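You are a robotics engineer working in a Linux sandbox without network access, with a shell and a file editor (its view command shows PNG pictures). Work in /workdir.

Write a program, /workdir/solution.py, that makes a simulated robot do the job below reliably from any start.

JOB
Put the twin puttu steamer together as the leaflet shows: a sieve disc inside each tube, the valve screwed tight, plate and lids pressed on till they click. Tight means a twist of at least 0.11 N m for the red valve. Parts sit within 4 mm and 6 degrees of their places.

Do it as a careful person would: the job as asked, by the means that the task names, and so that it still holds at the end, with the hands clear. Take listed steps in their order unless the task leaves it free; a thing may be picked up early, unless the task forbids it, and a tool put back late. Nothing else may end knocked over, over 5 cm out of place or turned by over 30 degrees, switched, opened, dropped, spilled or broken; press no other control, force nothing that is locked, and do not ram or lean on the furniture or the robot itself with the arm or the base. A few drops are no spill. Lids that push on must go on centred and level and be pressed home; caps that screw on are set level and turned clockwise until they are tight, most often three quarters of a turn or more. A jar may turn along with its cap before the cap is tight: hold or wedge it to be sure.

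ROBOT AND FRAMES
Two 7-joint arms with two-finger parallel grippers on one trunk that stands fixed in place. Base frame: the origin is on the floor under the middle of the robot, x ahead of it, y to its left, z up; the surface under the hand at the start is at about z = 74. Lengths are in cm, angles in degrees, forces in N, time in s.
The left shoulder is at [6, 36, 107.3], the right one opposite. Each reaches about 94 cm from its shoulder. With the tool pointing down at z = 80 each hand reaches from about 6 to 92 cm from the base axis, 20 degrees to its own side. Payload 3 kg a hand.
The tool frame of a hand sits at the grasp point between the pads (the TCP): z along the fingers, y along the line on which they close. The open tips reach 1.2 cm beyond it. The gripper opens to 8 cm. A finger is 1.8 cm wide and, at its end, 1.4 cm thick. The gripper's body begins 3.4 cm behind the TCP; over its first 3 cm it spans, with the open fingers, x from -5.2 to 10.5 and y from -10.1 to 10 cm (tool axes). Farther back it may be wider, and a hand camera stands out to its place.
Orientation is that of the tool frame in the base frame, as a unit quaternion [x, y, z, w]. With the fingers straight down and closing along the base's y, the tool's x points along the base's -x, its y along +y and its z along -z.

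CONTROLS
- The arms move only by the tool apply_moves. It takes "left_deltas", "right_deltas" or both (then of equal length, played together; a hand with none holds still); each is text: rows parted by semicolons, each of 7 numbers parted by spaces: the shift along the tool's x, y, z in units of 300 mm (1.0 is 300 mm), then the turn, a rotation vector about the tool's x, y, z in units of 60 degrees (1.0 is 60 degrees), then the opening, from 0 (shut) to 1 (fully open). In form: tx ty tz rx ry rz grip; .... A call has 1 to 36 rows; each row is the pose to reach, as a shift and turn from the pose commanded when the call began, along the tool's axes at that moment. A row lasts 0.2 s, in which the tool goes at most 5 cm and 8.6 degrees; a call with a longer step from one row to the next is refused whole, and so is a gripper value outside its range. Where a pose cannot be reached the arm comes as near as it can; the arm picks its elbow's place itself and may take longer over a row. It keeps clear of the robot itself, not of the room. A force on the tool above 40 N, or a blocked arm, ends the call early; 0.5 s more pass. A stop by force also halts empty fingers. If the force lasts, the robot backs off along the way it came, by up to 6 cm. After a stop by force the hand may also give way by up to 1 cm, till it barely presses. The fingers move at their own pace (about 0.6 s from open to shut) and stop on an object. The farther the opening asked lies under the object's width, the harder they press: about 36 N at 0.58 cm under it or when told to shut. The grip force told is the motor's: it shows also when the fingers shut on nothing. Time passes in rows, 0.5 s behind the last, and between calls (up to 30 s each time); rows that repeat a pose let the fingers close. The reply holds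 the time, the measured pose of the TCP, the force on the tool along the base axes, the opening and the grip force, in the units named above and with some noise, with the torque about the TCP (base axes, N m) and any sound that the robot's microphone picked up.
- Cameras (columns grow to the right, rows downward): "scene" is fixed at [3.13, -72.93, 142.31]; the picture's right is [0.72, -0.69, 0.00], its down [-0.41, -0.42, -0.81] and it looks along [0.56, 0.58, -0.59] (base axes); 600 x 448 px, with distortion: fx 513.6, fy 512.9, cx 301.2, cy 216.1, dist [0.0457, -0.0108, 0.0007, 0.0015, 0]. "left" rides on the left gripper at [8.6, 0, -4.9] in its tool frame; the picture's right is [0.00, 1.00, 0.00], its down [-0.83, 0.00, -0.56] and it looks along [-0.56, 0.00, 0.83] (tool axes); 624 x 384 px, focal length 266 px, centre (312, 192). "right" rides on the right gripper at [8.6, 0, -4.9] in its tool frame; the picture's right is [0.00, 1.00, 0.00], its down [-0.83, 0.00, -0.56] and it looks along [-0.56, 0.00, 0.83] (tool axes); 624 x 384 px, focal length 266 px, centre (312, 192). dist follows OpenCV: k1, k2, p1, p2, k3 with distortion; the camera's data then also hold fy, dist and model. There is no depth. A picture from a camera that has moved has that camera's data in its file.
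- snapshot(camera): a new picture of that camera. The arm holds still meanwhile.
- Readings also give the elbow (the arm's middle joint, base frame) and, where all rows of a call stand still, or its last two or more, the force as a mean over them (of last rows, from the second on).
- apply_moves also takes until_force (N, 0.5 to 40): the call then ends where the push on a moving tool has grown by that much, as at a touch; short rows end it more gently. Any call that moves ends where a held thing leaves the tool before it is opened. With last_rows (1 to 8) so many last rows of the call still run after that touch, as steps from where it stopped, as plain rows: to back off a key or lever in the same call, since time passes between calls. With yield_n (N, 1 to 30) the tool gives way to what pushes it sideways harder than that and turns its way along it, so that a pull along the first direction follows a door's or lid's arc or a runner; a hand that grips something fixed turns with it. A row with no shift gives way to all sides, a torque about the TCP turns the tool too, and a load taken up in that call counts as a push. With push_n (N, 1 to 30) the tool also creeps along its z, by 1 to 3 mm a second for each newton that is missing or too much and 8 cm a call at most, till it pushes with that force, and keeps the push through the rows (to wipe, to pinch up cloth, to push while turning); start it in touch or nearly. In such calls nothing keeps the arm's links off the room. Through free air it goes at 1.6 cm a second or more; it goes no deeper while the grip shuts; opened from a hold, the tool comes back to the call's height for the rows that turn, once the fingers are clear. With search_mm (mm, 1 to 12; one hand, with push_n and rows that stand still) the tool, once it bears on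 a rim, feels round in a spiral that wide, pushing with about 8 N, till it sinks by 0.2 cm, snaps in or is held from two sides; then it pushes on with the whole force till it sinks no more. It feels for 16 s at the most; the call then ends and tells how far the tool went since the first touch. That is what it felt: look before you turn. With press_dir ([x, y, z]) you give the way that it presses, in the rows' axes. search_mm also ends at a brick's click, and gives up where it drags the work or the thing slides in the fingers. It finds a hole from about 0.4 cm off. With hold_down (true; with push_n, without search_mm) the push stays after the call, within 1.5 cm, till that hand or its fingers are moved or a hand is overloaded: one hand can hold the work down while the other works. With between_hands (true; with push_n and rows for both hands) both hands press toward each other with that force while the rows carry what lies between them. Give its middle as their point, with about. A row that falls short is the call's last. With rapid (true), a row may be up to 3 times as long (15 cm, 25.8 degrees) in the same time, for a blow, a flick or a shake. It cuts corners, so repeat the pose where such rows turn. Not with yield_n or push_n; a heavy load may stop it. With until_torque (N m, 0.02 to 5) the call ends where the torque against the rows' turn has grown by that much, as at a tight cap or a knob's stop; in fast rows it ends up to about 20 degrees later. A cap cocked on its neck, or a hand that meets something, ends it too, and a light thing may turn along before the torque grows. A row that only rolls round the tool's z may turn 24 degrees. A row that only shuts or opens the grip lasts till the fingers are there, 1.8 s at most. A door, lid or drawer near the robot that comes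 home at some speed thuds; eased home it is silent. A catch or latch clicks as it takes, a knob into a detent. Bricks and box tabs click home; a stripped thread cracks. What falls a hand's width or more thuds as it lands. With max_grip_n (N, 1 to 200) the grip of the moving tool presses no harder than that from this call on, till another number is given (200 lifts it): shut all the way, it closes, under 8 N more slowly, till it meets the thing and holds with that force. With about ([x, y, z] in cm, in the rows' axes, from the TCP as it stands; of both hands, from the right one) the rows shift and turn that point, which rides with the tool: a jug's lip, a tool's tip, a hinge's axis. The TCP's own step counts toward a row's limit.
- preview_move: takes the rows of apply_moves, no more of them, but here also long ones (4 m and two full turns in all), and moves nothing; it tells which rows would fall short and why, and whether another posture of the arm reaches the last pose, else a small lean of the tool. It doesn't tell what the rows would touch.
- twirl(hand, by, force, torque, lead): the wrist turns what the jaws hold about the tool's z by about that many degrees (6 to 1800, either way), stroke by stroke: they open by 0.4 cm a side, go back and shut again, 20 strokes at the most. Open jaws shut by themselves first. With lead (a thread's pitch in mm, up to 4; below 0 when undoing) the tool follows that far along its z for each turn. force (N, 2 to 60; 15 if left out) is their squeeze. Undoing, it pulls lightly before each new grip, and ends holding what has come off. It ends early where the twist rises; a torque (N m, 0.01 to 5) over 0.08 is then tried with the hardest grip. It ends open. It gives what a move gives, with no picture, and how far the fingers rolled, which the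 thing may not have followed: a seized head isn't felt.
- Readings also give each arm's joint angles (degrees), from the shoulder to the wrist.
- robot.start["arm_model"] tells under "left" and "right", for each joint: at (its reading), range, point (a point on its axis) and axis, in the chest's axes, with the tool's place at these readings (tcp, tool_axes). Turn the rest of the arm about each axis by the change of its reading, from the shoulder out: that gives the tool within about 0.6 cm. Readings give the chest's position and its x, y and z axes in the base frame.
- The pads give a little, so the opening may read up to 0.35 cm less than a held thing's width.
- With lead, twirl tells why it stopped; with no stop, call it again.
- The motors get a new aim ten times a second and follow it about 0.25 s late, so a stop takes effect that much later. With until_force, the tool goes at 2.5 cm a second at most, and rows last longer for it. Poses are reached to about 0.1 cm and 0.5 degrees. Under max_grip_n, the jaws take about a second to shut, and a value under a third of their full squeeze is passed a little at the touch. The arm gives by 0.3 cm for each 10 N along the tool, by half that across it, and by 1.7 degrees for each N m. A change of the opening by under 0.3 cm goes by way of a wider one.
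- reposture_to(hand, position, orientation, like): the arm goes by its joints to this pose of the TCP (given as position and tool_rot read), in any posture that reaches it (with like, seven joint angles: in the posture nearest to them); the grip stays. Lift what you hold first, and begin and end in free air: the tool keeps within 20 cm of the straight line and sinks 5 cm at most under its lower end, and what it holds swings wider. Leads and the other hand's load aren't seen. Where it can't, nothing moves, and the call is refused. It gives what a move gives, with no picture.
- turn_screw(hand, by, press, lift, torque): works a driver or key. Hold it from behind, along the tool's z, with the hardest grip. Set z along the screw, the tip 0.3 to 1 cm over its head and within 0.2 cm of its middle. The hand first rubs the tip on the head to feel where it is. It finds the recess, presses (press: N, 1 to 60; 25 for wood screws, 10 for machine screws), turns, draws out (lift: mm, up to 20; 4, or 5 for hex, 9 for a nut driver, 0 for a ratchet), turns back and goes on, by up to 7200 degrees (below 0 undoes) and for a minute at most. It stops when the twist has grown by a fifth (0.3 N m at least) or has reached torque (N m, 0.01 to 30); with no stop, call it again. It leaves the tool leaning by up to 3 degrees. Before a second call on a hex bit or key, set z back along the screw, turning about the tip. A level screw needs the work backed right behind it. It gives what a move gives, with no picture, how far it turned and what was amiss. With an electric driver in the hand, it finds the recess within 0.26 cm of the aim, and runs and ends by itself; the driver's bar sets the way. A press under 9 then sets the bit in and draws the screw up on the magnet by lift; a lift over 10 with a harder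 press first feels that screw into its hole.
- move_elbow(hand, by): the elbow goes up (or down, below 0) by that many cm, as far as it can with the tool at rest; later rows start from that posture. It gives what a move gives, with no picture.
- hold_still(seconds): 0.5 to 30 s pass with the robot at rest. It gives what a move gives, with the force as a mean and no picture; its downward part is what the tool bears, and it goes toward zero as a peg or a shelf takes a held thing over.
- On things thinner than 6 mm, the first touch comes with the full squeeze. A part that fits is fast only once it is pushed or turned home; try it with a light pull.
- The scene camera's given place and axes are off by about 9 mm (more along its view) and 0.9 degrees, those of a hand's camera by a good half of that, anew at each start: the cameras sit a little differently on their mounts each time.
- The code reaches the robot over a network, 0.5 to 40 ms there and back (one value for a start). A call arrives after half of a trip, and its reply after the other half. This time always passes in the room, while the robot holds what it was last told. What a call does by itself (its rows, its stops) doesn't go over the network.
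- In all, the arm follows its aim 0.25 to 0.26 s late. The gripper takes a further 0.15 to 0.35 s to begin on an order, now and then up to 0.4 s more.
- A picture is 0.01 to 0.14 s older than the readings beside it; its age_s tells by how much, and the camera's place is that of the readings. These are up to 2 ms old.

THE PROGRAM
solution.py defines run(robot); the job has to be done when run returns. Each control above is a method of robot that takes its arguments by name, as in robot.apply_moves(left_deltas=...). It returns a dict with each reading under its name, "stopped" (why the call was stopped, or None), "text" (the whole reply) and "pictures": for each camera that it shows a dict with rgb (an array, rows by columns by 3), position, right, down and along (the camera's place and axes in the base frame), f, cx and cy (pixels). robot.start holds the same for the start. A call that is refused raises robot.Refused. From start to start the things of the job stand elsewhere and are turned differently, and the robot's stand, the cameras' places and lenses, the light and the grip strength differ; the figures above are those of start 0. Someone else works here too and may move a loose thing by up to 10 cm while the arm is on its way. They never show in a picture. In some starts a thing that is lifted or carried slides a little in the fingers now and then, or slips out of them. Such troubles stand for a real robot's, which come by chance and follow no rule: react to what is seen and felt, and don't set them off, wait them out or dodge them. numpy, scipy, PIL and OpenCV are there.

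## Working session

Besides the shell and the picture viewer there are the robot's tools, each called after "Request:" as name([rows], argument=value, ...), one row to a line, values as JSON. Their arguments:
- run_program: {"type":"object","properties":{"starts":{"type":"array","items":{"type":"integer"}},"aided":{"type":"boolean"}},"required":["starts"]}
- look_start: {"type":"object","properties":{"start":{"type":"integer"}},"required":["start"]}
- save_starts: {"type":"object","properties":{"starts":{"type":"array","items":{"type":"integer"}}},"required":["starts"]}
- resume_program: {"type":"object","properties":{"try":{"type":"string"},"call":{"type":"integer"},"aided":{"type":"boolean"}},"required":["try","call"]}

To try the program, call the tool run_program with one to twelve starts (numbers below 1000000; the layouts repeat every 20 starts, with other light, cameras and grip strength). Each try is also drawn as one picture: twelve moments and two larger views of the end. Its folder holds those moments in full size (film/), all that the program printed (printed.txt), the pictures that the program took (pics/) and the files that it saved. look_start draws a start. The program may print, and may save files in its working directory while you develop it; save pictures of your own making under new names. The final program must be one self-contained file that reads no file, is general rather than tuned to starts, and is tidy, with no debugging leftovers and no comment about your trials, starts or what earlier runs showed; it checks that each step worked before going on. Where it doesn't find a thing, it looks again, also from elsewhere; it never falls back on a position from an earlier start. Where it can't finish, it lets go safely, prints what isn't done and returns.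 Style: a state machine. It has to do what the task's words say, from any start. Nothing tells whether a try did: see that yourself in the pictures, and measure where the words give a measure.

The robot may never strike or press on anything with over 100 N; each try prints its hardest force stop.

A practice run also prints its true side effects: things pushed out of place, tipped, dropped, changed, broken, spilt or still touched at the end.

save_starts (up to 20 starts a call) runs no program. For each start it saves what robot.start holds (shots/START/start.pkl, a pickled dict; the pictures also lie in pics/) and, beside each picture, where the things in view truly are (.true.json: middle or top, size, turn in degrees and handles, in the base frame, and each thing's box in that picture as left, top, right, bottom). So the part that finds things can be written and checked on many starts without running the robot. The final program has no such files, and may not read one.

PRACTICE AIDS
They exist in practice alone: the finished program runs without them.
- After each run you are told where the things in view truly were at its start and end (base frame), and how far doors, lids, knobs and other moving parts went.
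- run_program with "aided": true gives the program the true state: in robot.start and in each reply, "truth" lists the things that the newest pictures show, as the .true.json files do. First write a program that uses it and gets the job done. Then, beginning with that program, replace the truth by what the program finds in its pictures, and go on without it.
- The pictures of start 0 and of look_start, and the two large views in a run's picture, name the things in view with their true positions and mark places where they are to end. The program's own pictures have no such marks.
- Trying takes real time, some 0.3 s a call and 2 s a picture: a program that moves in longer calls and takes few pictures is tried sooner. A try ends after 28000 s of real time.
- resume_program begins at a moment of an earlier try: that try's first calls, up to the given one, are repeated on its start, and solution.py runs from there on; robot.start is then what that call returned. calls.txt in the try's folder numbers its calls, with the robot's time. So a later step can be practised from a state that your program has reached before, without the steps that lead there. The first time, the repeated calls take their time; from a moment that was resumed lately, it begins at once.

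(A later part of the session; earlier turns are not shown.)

View /workdir/view/m.png

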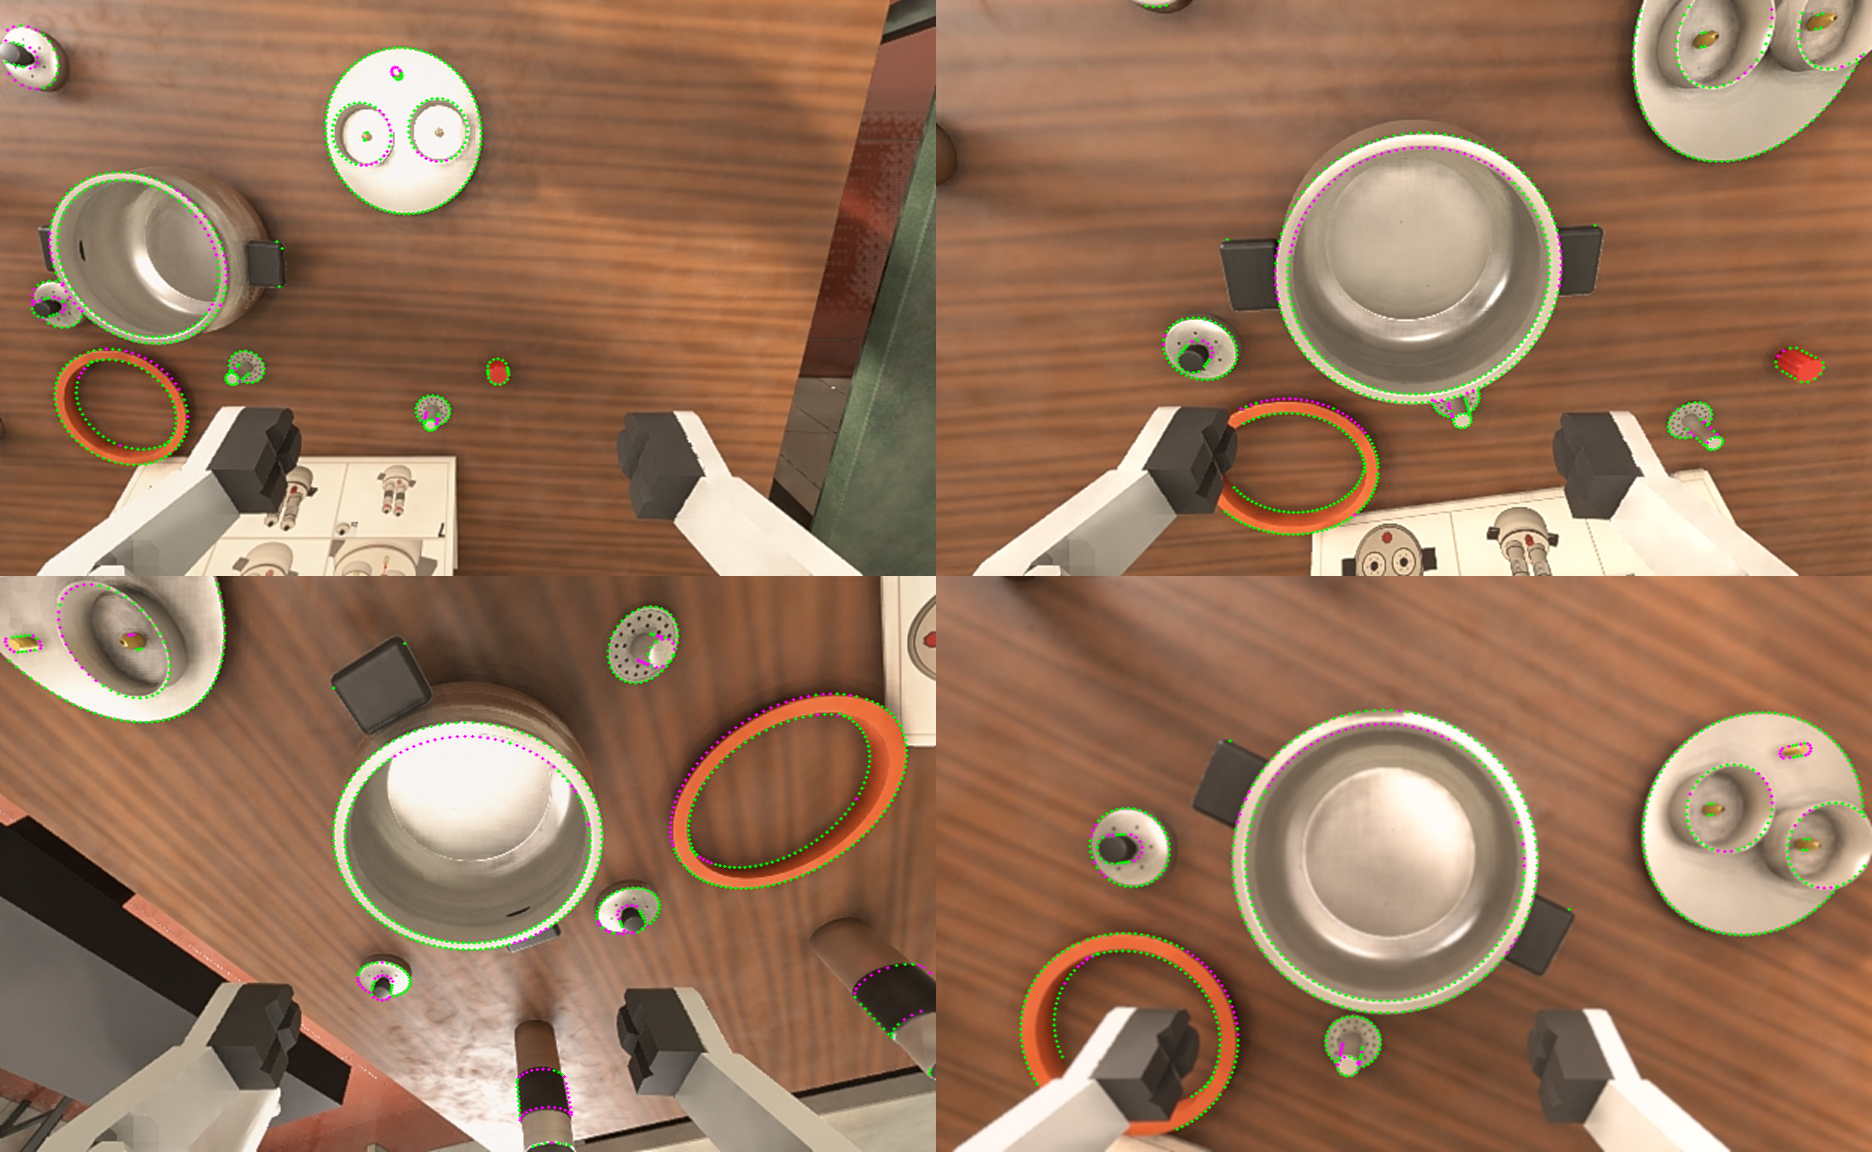

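```bash
cd /workdir && wc -l src/*.py dev/*.py && cat src/a_base.py src/b_world.py
```

```text
   82 src/a_base.py
  141 src/b_world.py
  235 src/c_motion.py
  126 src/d_plan.py
  268 src/e_edges.py
   51 src/e_truth.py
  297 src/f_job.py
   43 src/z_dev.py
   46 dev/aid.py
   17 dev/data.py
   18 dev/e1.py
   25 dev/e10.py
   37 dev/e11.py
   29 dev/e2.py
   46 dev/e3.py
   23 dev/e4.py
   12 dev/e5.py
    6 dev/e6.py
   25 dev/e7.py
   14 dev/e8.py
   33 dev/e9.py
   65 dev/lib0.py
   18 dev/mont.py
   13 dev/t1.py
   23 dev/tplan.py
    8 dev/tplan2.py
    9 dev/trace.py
   24 dev/vis.py
   10 dev/widths.py
 1744 total
"""Assemble the twin puttu steamer with two arms and their hand cameras.

Lengths are in cm, angles in degrees, forces in N and torques in N m.  A pose is a
4 x 4 matrix.  A part's own frame has its origin in the middle of its foot, z up.
"""
import itertools
import math
from collections import Counter, namedtuple
from dataclasses import dataclass

import cv2
import numpy as np
from scipy.spatial.transform import Rotation

# ------------------------------------------------------------------ frames

UP = np.array([0.0, 0.0, 1.0])
DOWN = np.diag([-1.0, 1.0, -1.0, 1.0])


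def pose(at=(0, 0, 0), yaw=0.0, lean=0.0, roll=0.0):
    """The pose at a point, turned about z, then about its own y and x."""
    (cz, cy, cx), (sz, sy, sx) = (f(np.radians([yaw, lean, roll])) for f in (np.cos, np.sin))
    return np.array([[cz * cy, cz * sy * sx - sz * cx, cz * sy * cx + sz * sx, at[0]],
                     [sz * cy, sz * sy * sx + cz * cx, sz * sy * cx - cz * sx, at[1]],
                     [-sy, cy * sx, cy * cx, at[2]],
                     [0.0, 0.0, 0.0, 1.0]])


def angles(frame):
    """Yaw, lean and roll of a pose."""
    return np.degrees([math.atan2(frame[1, 0], frame[0, 0]),
                       -math.asin(np.clip(frame[2, 0], -1, 1)),
                       math.atan2(frame[2, 1], frame[2, 2])])


def inverse(frame):
    return np.linalg.inv(frame)


def carry(frame, points):
    """Points given in a frame, expressed in that frame's parent."""
    return np.asarray(points, float) @ frame[:3, :3].T + frame[:3, 3]


def shifted(frame, by):
    moved = frame.copy()
    moved[:3, 3] += by
    return moved


def raised(frame, by):
    return shifted(frame, by * UP)


def turn_vector(frame):
    return Rotation.from_matrix(frame[:3, :3]).as_rotvec(degrees=True)


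def gap(one, other):
    """Distance and angle between two poses."""
    step = inverse(one) @ other
    return np.linalg.norm(step[:3, 3]), np.linalg.norm(turn_vector(step))


def apart(one, other):
    """Distance between two poses, seen from above."""
    return math.hypot(*(one[:2, 3] - other[:2, 3]))


def tilt(frame):
    return math.degrees(math.acos(np.clip(frame[2, 2], -1, 1)))


def unit(vector):
    return vector / (np.linalg.norm(vector, axis=-1, keepdims=True) + 1e-9)


def wrap(angle, middle=0.0):
    return (angle - middle + 180) % 360 - 180 + middle


# ------------------------------------------------------------------ the steamer's parts

TABLE = 74.0
SOCKETS = ((3.85, 0.0), (-3.85, 0.0))
NIPPLE = (0.0, -5.7)
HANDLE = namedtuple('Handle', 'middle half_width height')(11.0, 2.4, 6.1)

Solid = namedtuple('Solid', 'radius low high at hollow', defaults=((0.0, 0.0), False))


@dataclass(frozen=True)
class Kind:
    """What the leaflet's parts measure, and how each is held and seated."""
    name: str
    count: int
    solids: tuple
    holds: tuple = ()        # (x, y, z, yaw) of the grasp point in the part's frame
    width: tuple = (0, 0)    # the opening reads between these when the part is held
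    opening: float = 8.0     # to reach round the part
    release: float = 8.0     # to let go of it in its seat
    seat: float = 0.0        # its foot when it is home, over the pot's foot
    entry: float = 0.0       # its foot over the seat where it may first touch
    spins: tuple = tuple(range(0, 360, 15))

    @property
    def radius(self):
        return max(solid.radius + math.hypot(*solid.at) for solid in self.solids)

    @property
    def height(self):
        return max(solid.high for solid in self.solids)


POT = Kind('pot', 1, (Solid(9.0, 1.0, 7.0, hollow=True), Solid(8.2, 7.0, 9.5, hollow=True),
                      Solid(2.9, 5.4, 6.6, (9.9, 0.0)), Solid(2.9, 5.4, 6.6, (-9.9, 0.0))))
GASKET = Kind('gasket', 1, (Solid(8.2, 1.15, 1.5, hollow=True), Solid(7.2, 0.0, 1.5, hollow=True)),
              holds=((0, 7.58, 1.6, 0), (0, -7.58, 1.6, 0)), width=(0.8, 1.5),
              opening=3.6, release=2.8, seat=8.3, entry=1.2)
PLATE = Kind('plate', 1, (Solid(8.2, 1.2, 1.5), Solid(6.9, 0.0, 1.2), Solid(0.4, 1.5, 2.9, NIPPLE))
             + tuple(Solid(3.0, 1.5, 3.6, at, True) for at in SOCKETS),
             holds=tuple((x, y, 3.0, yaw + skew) for x, y in SOCKETS for yaw in (0, 180)
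                         for skew in (0, -20, 20)),
             width=(5.7, 6.3), seat=8.6, entry=1.2, spins=(0,))
VALVE = Kind('valve', 1, (Solid(1.25, 0.6, 2.6), Solid(0.8, 0.0, 0.6)),
             holds=((0, 0, 1.9, 0),), width=(2.1, 2.75), opening=5.5, release=3.6,
             seat=10.5, entry=1.0)
SIEVE = Kind('sieve', 2, (Solid(2.2, 0.0, 0.35), Solid(0.78, 0.35, 3.6)),
             holds=((0, 0, 3.1, 0),), width=(1.2, 1.7), opening=5.0, release=2.2,
             seat=10.1, entry=2.1)
TUBE = Kind('tube', 2, (Solid(2.7, 0.0, 13.5, hollow=True),),
            holds=((0, 0, 11.8, 0),), width=(5.0, 5.65), release=7.0, seat=10.1, entry=3.6)
LID = Kind('lid', 2, (Solid(3.0, 0.0, 1.3), Solid(1.0, 1.3, 3.1)),
           holds=((0, 0, 2.7, 0),), width=(1.7, 2.15), opening=5.5, release=4.0,
           seat=22.7, entry=0.9)
ORDER = (GASKET, PLATE, VALVE, SIEVE, TUBE, LID)


class Part:
    def __init__(self, kind, frame):
        self.kind = kind
        self.pose = frame
        self.slot = None     # its place in the steamer once it is fitted

    def columns(self):
        """Upright cylinders (x, y, radius, top) that cover the part."""
        slant = math.sin(math.radians(tilt(self.pose)))
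        found = []
        for solid in self.kind.solids:
            steps = 2 + int(slant * (solid.high - solid.low) / 2)
            axis = carry(self.pose, [(*solid.at, z) for z in np.linspace(solid.high, solid.low, steps)])
            for x, y, z in axis[:1] if slant < 0.1 and self.pose[2, 2] > 0 else axis:
                found.append((x, y, solid.radius, z + solid.radius * slant))
        return found


class Leaflet:
    """The standing card: its pose is the middle of its front edge, x pointing into it."""
    HALF_WIDTH, HEIGHT, SLOPE = 21.0, 26.5, math.radians(30)

    def __init__(self, frame):
        self.pose = frame

    def distance(self, points):
        x, y, z = carry(inverse(self.pose), points).T
        face = z * math.sin(self.SLOPE) - x * math.cos(self.SLOPE)
        return np.maximum.reduce([face, -x, np.abs(y) - self.HALF_WIDTH, z - self.HEIGHT])


class World:
    """Where everything was last seen."""

    def __init__(self):
        self.pot = None
        self.leaflet = None
        self.parts = []

    def loose(self, kind=None):
        return [part for part in self.parts if part.slot is None and kind in (None, part.kind)]

    def fitted(self, kind, slot=0):
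        return next((part for part in self.parts if part.kind is kind and part.slot == slot), None)

    def seat(self, kind, slot):
        """The pose that a part has when it is home; the plate's two ways round are its slots."""
        if kind in (GASKET, PLATE):
            return self.pot.pose @ pose((0, 0, kind.seat), 180 * slot)
        plate = self.plate()
        at = NIPPLE if kind is VALVE else SOCKETS[slot]
        return plate.pose @ pose((*at, kind.seat - PLATE.seat))

    def plate(self):
        return self.fitted(PLATE, 0) or self.fitted(PLATE, 1)

    def steamer(self):
        return [self.pot] + [part for part in self.parts if part.slot is not None]

    def move_steamer(self, by):
        for part in self.steamer():
            part.pose = by @ part.pose

    def obstacles(self, without=()):
        things = [part for part in [self.pot] + self.parts if part and part not in without]
        return Obstacles([column for part in things for column in part.columns()], self.leaflet)


class Obstacles:
    """Things as columns standing on the table, so that going straight up is always safe."""

    def __init__(self, columns, leaflet=None):
        self.columns = np.array(columns, float).reshape(-1, 4)
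        self.leaflet = leaflet

    def distance(self, points):
        x, y, radius, top = self.columns.T
        side = np.hypot(points[:, :1] - x, points[:, 1:2] - y) - radius
        above = points[:, 2:] - top
        both = np.where((side > 0) & (above > 0), np.hypot(side, above), np.maximum(side, above))
        nearest = both.min(axis=1, initial=99.0)
        return np.minimum(nearest, self.leaflet.distance(points)) if self.leaflet else nearest
```

```bash
cd /workdir && cat src/e_edges.py dev/vis.py dev/data.py dev/t1.py
```

```text
# ------------------------------------------------------------------ edges in pictures

# An edge's colour says how its inner side differs from its outer one, as weights for the
# differences of log brightness, log red/green and log green/blue.
COLOURS = {'grey': (0, -6.5, 0), 'dark': (-2.5, 0, 0), 'red': (0, 3.0, -1.5), 'orange': (0, 3.0, 1.5),
           'brass': (0, 0, 3.5), 'any': (0, 0, 0), 'line': (0, 0, 0)}

# A ring is the corner between a flat face (looking up, 1, or down, -1) and a round wall (an
# inner wall has a negative radius).  It shows with its face, with its wall, or as an outline.
Ring = namedtuple('Ring', 'radius z face shows colour at', defaults=((0.0, 0.0),))
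Flanks = namedtuple('Flanks', 'radius low high colour at', defaults=((0.0, 0.0),))
Straight = namedtuple('Straight', 'start end inward colour')


def outline(radius, low, high, colour, at=(0.0, 0.0)):
    return [Ring(radius, high, 1, 'outline', colour, at), Ring(radius, low, -1, 'outline', colour, at),
            Flanks(radius, low, high, colour, at)]


def handle_edges(side):
    return [Straight((side * 12.1, -1.7, 6.3), (side * 12.1, 1.7, 6.3), (-side, 0, 0), 'grey')] + [
        Straight((side * 9.2, y, 6.3), (side * 11.6, y, 6.3), (0, -y, 0), 'grey') for y in (-2.35, 2.35)]


EDGES = {
    POT: [Ring(8.2, 9.5, 1, 'face', 'grey'), Ring(-7.5, 9.5, 1, 'face', 'any'), *handle_edges(1), *handle_edges(-1)],
    GASKET: [Ring(8.2, 1.5, 1, 'outline', 'orange'), Ring(8.2, 1.15, -1, 'outline', 'orange'),
             Ring(-6.95, 1.5, 1, 'outline', 'orange'), Ring(-6.95, 0.0, -1, 'outline', 'orange')],
    PLATE: [Ring(8.2, 1.5, 1, 'face', 'grey'), *outline(0.4, 1.5, 2.9, 'brass', NIPPLE)]
    + [edge for at in SOCKETS for edge in (Ring(2.95, 3.6, 1, 'face', 'line', at), Flanks(0.4, 1.5, 2.4, 'brass', at))],
    VALVE: outline(1.22, 0.6, 2.6, 'red'),
    SIEVE: [Ring(2.2, 0.35, 1, 'face', 'grey'), Ring(0.75, 3.5, 1, 'face', 'grey'), Flanks(0.78, 0.5, 3.4, 'any')],
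    TUBE: [Ring(2.66, 13.5, 1, 'face', 'line'), Ring(2.8, 10.3, 1, 'wall', 'dark'), Ring(2.8, 6.3, -1, 'wall', 'dark'),
           Flanks(2.8, 6.3, 10.3, 'dark')],
    LID: [Ring(2.9, 1.25, 1, 'face', 'grey'), *outline(1.0, 1.4, 3.1, 'dark')],
}

Samples = namedtuple('Samples', 'points normals weights line plain')


class Camera:
    """A hand's camera: where it is said to sit on the tool, and how far off that is."""

    def __init__(self, picture, tool):
        self.mount = inverse(tool) @ self.stated(picture)
        self.error = np.eye(4)

    @staticmethod
    def stated(picture):
        frame = pose(picture['position'])
        frame[:3, :3] = Rotation.from_matrix(np.column_stack([picture[k] for k in ('right', 'down', 'along')])).as_matrix()
        return frame


class View:
    """One picture of a hand's camera."""

    def __init__(self, picture, camera, opening):
        self.camera, self.opening = camera, opening
        self.stated = camera.stated(picture)
        self.tool = self.stated @ inverse(camera.mount)
        self.focal, self.centre = picture['f'], np.array([picture['cx'], picture['cy']]) - 0.5
        self.size = np.array(picture['rgb'].shape[1::-1])
        self.rgb = picture['rgb'].astype(np.float32)
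        self.blurred = {}

    @property
    def pose(self):
        return self.stated @ self.camera.error

    def image(self, blur):
        """Planes: the root of red, green and blue, then log brightness, log red/green and log green/blue."""
        if blur not in self.blurred:
            rgb = cv2.GaussianBlur(self.rgb, (0, 0), blur) + 6
            red, green, blue = np.log(rgb).transpose(2, 0, 1)
            self.blurred[blur] = np.sqrt(rgb), np.dstack([np.log(rgb.mean(axis=2)), red - green, green - blue])
        return self.blurred[blur]

    def pixels(self, points):
        local = carry(inverse(self.pose), points)
        return local[..., :2] / np.maximum(local[..., 2:], 0.1) * self.focal + self.centre

    def inside(self, pixels):
        return ((pixels > 3) & (pixels < self.size - 4)).all(axis=-1)

    def behind_fingers(self, points):
        frame = inverse(self.tool)
        start, eye = carry(frame, points)[..., None, :], carry(frame, self.pose[:3, 3])
        low, high = (np.array(corners) for corners in zip(*finger_boxes(self.opening)))
        ray = eye - start + 1e-9
        one, other = (low - 0.12 - start) / ray, (high + 0.12 - start) / ray
        enter, leave = np.minimum(one, other).max(axis=-1), np.maximum(one, other).min(axis=-1)
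        return (np.maximum(enter, 0) < np.minimum(leave, 1)).any(axis=-1)

    def hidden(self, points, parts):
        """Which points the parts hide."""
        hidden = np.zeros(len(points), bool)
        for part in parts:
            frame = inverse(part.pose)
            local, eye = carry(frame, points), carry(frame, self.pose[:3, 3])
            ray = eye - local + 1e-9
            near = 0.2 / np.linalg.norm(ray, axis=1)
            for solid in part.kind.solids:
                flat = local[:, :2] - solid.at
                a, b = (ray[:, :2] ** 2).sum(axis=1), (flat * ray[:, :2]).sum(axis=1)
                root = b * b - a * ((flat ** 2).sum(axis=1) - (solid.radius - 0.08) ** 2)
                walls = (-b + np.sqrt(np.maximum(root, 0)) * np.array([[-1], [1]])) / a
                ends = np.sort((np.array([[solid.low + 0.08], [solid.high - 0.08]]) - local[:, 2]) / ray[:, 2], axis=0)
                first, last = np.maximum(ends[0], near), np.minimum(ends[1], 1)
                if solid.hollow:
                    hidden |= (root > 0) & ((walls > first) & (walls < last)).any(axis=0)
                else:
                    hidden |= (root > 0) & (np.maximum(first, walls[0]) < np.minimum(last, walls[1]))
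        return hidden

    def trace(self, edge, eye, spacing):
        """Points, tangents and inward directions along an edge, in its part's frame."""
        if isinstance(edge, Straight):
            start, end = np.array(edge.start, float), np.array(edge.end, float)
            points = np.linspace(start, end, 2 + int(np.linalg.norm(end - start) / spacing))
            return points, unit(end - start) + 0 * points, unit(np.array(edge.inward, float)) + 0 * points
        centre = np.array([*edge.at, 0.0])
        if isinstance(edge, Flanks):
            away = np.hypot(*(eye - centre)[:2])
            heights = np.linspace(edge.low, edge.high, 3 + int((edge.high - edge.low) / spacing))[1:-1]
            if away < edge.radius + 0.25 * abs(eye[2] - edge.high):
                heights = heights[:0]
            turn = math.atan2(*(eye - centre)[1::-1]) + np.repeat([-1, 1], len(heights)) * math.acos(min(edge.radius / away, 1))
            out = np.column_stack([np.cos(turn), np.sin(turn), 0 * turn])
            return centre + edge.radius * out + np.outer(np.tile(heights, 2), UP), UP + 0 * out, -out
        turn = np.linspace(0, 2 * math.pi, int(np.clip(6.3 * abs(edge.radius) / spacing, 12, 120)), endpoint=False)
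        out = np.column_stack([np.cos(turn), np.sin(turn), 0 * turn])
        points = centre + abs(edge.radius) * out + edge.z * UP
        wall, face = out * np.sign(edge.radius), edge.face * UP + 0 * out
        sees_wall, sees_face = (((eye - points) * normal).sum(axis=1) > 0 for normal in (wall, face))
        shown, inward = {'face': (sees_face, -wall), 'wall': (sees_wall, -face),
                         'outline': (sees_wall ^ sees_face, -wall - face)}[edge.shows]
        return points[shown], np.cross(UP, out)[shown], inward[shown]

    def samples(self, part, others=(), spacing=3.0):
        """The points on a part's edges that this picture should show, some pixels apart."""
        eye = carry(inverse(part.pose), self.pose[:3, 3])
        edges = EDGES[part.kind]
        traces = [self.trace(edge, eye, spacing * np.linalg.norm(eye) / self.focal) for edge in edges]
        points, tangents, inward = (np.vstack(column) for column in zip(*traces))
        colours = np.array([edge.colour for edge, trace in zip(edges, traces) for _ in trace[0]])
        here, ahead, within = (self.pixels(carry(part.pose, points + 0.02 * step)) for step in (0, tangents, inward))
        normals = unit((ahead - here)[:, ::-1] * (1, -1))
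        normals *= np.sign(((within - here) * normals).sum(axis=1, keepdims=True))
        points = carry(part.pose, points)
        keep = ~self.hidden(points, [part, *others])
        weights = np.array([COLOURS[colour] for colour in colours]).reshape(-1, 3)
        return Samples(points[keep], normals[keep], weights[keep], (colours == 'line')[keep],
                       ~weights.any(axis=1)[keep])

    def respond(self, pixels, samples, blur=0.6):
        """How much the picture looks like each sample's edge at these pixels (rows of them): 0 to 1."""
        roots, logs = self.image(blur)

        def at(image, offset):
            place = (pixels + offset * samples.normals).astype(np.float32)
            return cv2.remap(image, place, None, cv2.INTER_LINEAR, borderMode=cv2.BORDER_REPLICATE)
        reach = 0.5 + blur
        strength = np.linalg.norm(at(roots, reach) - at(roots, -reach), axis=-1)
        inner, outer = at(logs, 2 * reach), at(logs, -2 * reach)
        if samples.line.any():
            middle = at(roots, 0).mean(axis=-1)
            one, other = (middle - at(roots, side * 1.5 * reach).mean(axis=-1) for side in (1, -1))
            strength = np.where(samples.line, np.maximum(0, one + other + np.minimum(one, other)), strength)
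        match = np.clip(((inner - outer) * samples.weights).sum(axis=-1), 0, 1)
        return strength ** 2 / (strength ** 2 + 1.0), np.where(samples.plain, 0.8, 0.25 + 0.75 * match), strength


def scores(views, parts, shifts, others=(), coarse=0.0):
    """How well the parts' edges show in the views, for each shift of the parts: 0 to 1."""
    total, count = np.zeros(len(shifts)), np.zeros(len(shifts))
    for view, part in itertools.product(views, parts):
        distance = np.linalg.norm(view.pose[:3, 3] - part.pose[:3, 3])
        blur = next(blur for blur in (0.6, 1.2, 2.2, 4.0) if blur == 4.0 or blur > 0.33 * coarse * view.focal / distance)
        samples = view.samples(part, [other for other in (*parts, *others) if other is not part], 2.5 + 2 * blur)
        points = samples.points + shifts[:, None]
        pixels = view.pixels(points)
        shown = view.inside(pixels) & ~view.behind_fingers(samples.points + shifts.mean(axis=0))
        if shown.any():
            clear, match, _ = view.respond(pixels, samples, blur)
            total += (clear * match * shown).sum(axis=1)
            count += shown.sum(axis=1)
    return total / (count + 6)


def grid(reach, step):
    line = np.arange(-round(reach / step), round(reach / step) + 1) * step
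    return np.array([(x, y, 0.0) for x in line for y in line if math.hypot(x, y) < reach + step / 2])


def matches(view, part, others, window):
    """The part's edge points, each with how far off along its normal the picture has it, and a weight."""
    samples = view.samples(part, others)
    pixels = view.pixels(samples.points)
    shown = view.inside(pixels) & ~view.behind_fingers(samples.points)
    if not shown.any():
        return np.zeros((0, 3)), np.zeros((0, 2)), np.zeros(0), np.zeros(0)
    offsets = np.arange(-window - 0.5, window + 0.6, 0.5)
    clear, match, strength = view.respond(pixels + offsets[:, None, None] * samples.normals, samples)
    peak = (strength[1:-1] >= strength[:-2]) & (strength[1:-1] > strength[2:])
    merit = peak * (clear * match * np.sqrt(strength) * np.exp(-0.5 * (offsets[:, None] / window) ** 2))[1:-1]
    best, column = merit.argmax(axis=0) + 1, np.arange(len(pixels))
    before, top, after = (strength[best + k, column] for k in (-1, 0, 1))
    offset = offsets[best] + 0.25 * np.clip((after - before) / np.maximum(2 * top - before - after, 1e-6), -1, 1)
    weight = (clear * match)[best, column] * peak.any(axis=0)
    return samples.points[shown], samples.normals[shown], offset[shown], weight[shown]


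def nudge(step):
    """The small motion with these three shifts and three turns (radians)."""
    frame = pose(step[:3])
    frame[:3, :3] = Rotation.from_rotvec(step[3:]).as_matrix()
    return frame


Body = namedtuple('Body', 'parts axes freedom')
SLIDES, TURNS, ANYHOW = (3, 3, 0, 0, 0, 0), (3, 3, 0, 0, 0, 20), (3, 3, 1, 15, 15, 0)


def fit(views, bodies, others=(), cameras=(), windows=(4, 3, 2, 1.5, 1.5)):
    """Move bodies (and correct cameras) till their edges lie on those in the views.

    A body is a group of parts that move as one.  Its freedom says how far it may be off along
    and about its axes.  Returns the share of the edges that were found.
    """
    spread = np.array([body.freedom for body in bodies] + [(0.5, 0.5, 0.5, 0.6, 0.6, 0.6)] * len(cameras), float)
    spread[:, 3:] = np.radians(spread[:, 3:])
    stiffness = 1 / np.maximum(spread.ravel(), 1e-7) ** 2
    moved = np.zeros(spread.shape)
    for k, camera in enumerate(cameras, len(bodies)):
        moved[k] = [*camera.error[:3, 3], *np.radians(turn_vector(camera.error))]
    everything = [part for body in bodies for part in body.parts] + list(others)
    for window in windows:
        rows, offsets, weights = [], [], []
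        for view, (k, body) in itertools.product(views, enumerate(bodies)):
            for part in body.parts:
                around = [other for other in everything if other is not part and apart(other.pose, part.pose) < 22]
                points, normals, offset, weight = matches(view, part, around, window)
                local = carry(inverse(view.pose), points)
                pull = np.column_stack([normals, -(normals * local[:, :2]).sum(axis=1) / local[:, 2]]) * view.focal / local[:, 2:]
                along = pull @ view.pose[:3, :3].T @ body.axes[:3, :3]
                row = np.zeros((len(points), *spread.shape))
                row[:, k] = np.hstack([along, np.cross(carry(inverse(body.axes), points), along)])
                if view.camera in cameras:
                    row[:, len(bodies) + cameras.index(view.camera)] = -np.hstack([pull, np.cross(local, pull)])
                rows.append(row.reshape(-1, spread.size))
                offsets.append(offset)
                weights.append(weight)
        rows, offsets, weights = np.vstack(rows), np.hstack(offsets), np.hstack(weights)
        step = np.zeros(spread.size)
        for tolerance in (window, 0.6 * window, 0.4 * window, 0.35 * window):
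            trust = weights / (1 + ((offsets - rows @ step) / tolerance) ** 2)
            step = np.linalg.solve(rows.T @ (rows * trust[:, None]) + np.diag(stiffness),
                                   rows.T @ (trust * offsets) - stiffness * moved.ravel())
        moved += step.reshape(spread.shape)
        for body, part_step in zip(bodies, step.reshape(spread.shape)):
            for part in body.parts:
                part.pose = body.axes @ nudge(part_step) @ inverse(body.axes) @ part.pose
        for camera, camera_step in zip(cameras, step.reshape(spread.shape)[len(bodies):]):
            camera.error = camera.error @ nudge(camera_step)
    return float((weights * (np.abs(offsets - rows @ step) < 1.0)).sum() / (len(weights) + 6))


exec(''.join(open('/workdir/src/'+f).read() for f in ['a_base.py','b_world.py','c_motion.py','d_plan.py','e_edges.py']))
exec(open('/workdir/dev/data.py').read())
import time,sys,os
np.set_printoptions(suppress=True,linewidth=200)
KINDS={k.name:k for k in (POT,)+ORDER}; BYT={NAMES[k]:v for k,v in KINDS.items()}
def cameras_of(start):
    d=pickle.load(open(f'/workdir/shots/{start%20}/start.pkl','rb')); out={}
    for a in('left','right'):
        t=pose(d[a+'_position']); t[:3,:3]=Rotation.from_quat(d[a+'_tool_rot']).as_matrix(); out[a]=Camera(d['pictures'][a],t)
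    return out
def tpart(t):
    return Part(BYT[t['name']],pose((*t['centre'][:2],t['foot_top_z'][0]),t['yaw']))
def draw(view,parts,others=(),scale=3,crop=None,label=''):
    im=cv2.resize(view.rgb.astype(np.uint8),None,fx=scale,fy=scale,interpolation=cv2.INTER_CUBIC)
    for p in parts:
        P,N,O,W=matches(view,p,[o for o in list(parts)+list(others) if o is not p],1.5); uv=view.pixels(P)
        for q,w,o in zip(uv,W,O): cv2.circle(im,tuple(np.round(((q+.5)*scale-.5)*16).astype(int)),16,(0,255,0) if w>.4 and abs(o)<1 else (255,0,255),-1,cv2.LINE_AA,4)
    if crop is not None:
        c=np.clip(view.pixels(np.array(crop[0])),np.array(crop[1:])/2,view.size-np.array(crop[1:])/2); x,y=((c-np.array(crop[1:])/2)*scale).astype(int); im=im[y:y+int(crop[2]*scale),x:x+int(crop[1]*scale)].copy()
    cv2.putText(im,label,(3,14),0,.5,(255,255,0),1); return im
def sheet(ims,cols,name='m'):
    H=max(i.shape[0] for i in ims);W=max(i.shape[1] for i in ims); o=np.zeros((H*((len(ims)+cols-1)//cols),W*cols,3),np.uint8)
    for k,i in enumerate(ims): o[H*(k//cols):H*(k//cols)+i.shape[0],W*(k%cols):W*(k%cols)+i.shape[1]]=i
    Image.fromarray(o).save(f'/workdir/view/{name}.png')
import pickle,glob,numpy as np,cv2
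from PIL import Image
NAMES = {'pot': 'puttu pot', 'gasket': 'orange gasket', 'sieve': 'sieve disc', 'tube': 'puttu tube', 'plate': 'socket plate', 'valve': 'red valve', 'lid': 'tube lid'}
def shots(run):
    """list of dict(pic, cam, state, truth, w, index, e) for a run folder"""
    d=glob.glob(f'/workdir/runs/{run}')[0]; L=pickle.load(open(d+'/log.pkl','rb')); out=[]
    if 'tag' in L[0]: return [dict(pic=l['pic'],cam=l['cam'],state=l['tag'],truth=l['truth'],w=l['w'],index=i,e=None) for i,l in enumerate(L)]
    fs=sorted((f for f in glob.glob(d+'/pics/*.png') if '/000_' not in f),key=lambda f:int(f.split('/')[-1].split('_')[0])); w={'left':8,'right':8}; k=0
    for i,e in enumerate(L):
        for a in w: w[a]=e['r'].get(a+'_gripper_width',w[a])
        if e['name']=='snapshot':
            c=e['kw']['camera']; out.append(dict(pic=dict(e['cam'],rgb=np.array(Image.open(fs[k]).convert('RGB'))),cam=c,state=e['state'],truth=e['r'].get('truth'),w=w[c],index=i+1,e=e)); k+=1
    return out
def alltruth(S):
    T=[]
    for s in S: T+=[t for t in s['truth'] if not any(u['name']==t['name'] and np.linalg.norm(np.subtract(u['centre'],t['centre']))<2 for u in T)]
    return T
exec(open('/workdir/dev/vis.py').read())
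res={}
for st in (0,1,2,3,4,5,6,7,9,13,17,19):
    S=shots(f'014_start{st}')[:14]; C=cameras_of(st); V=[View(s['pic'],C[s['cam']],s['w']) for s in S]
    T=[t for t in alltruth(S) if t['name'] in BYT]; P=[tpart(t) for t in T]; t0=time.time()
    big=[p for p in P if p.kind in (POT,GASKET,PLATE)]
    B=lambda ps:[Body([p],p.pose.copy(),TURNS if p.kind in(POT,PLATE) else SLIDES) for p in ps]
    fit(V,B(big),[p for p in P if p not in big],list(C.values()),(10,8,6,4,3,2))
    q=fit(V,B(P),[],list(C.values()),(3,2,1.5,1.5))
    print(st,'%.1fs q%.2f'%(time.time()-t0,q),*[np.round(np.r_[c.error[:3,3],turn_vector(c.error)],2) for c in C.values()],'err',np.round([apart(p.pose,tpart(t).pose) for p,t in zip(P,T)],2))
    res[st]=({k:c.error for k,c in C.items()},[(p.kind.name,p.pose) for p in P])
    if st==5: sheet([draw(V[i],P,scale=1.5) for i in (4,7,8,11)],2)
pickle.dump(res,open('/workdir/dev/cal014.pkl','wb'))
```

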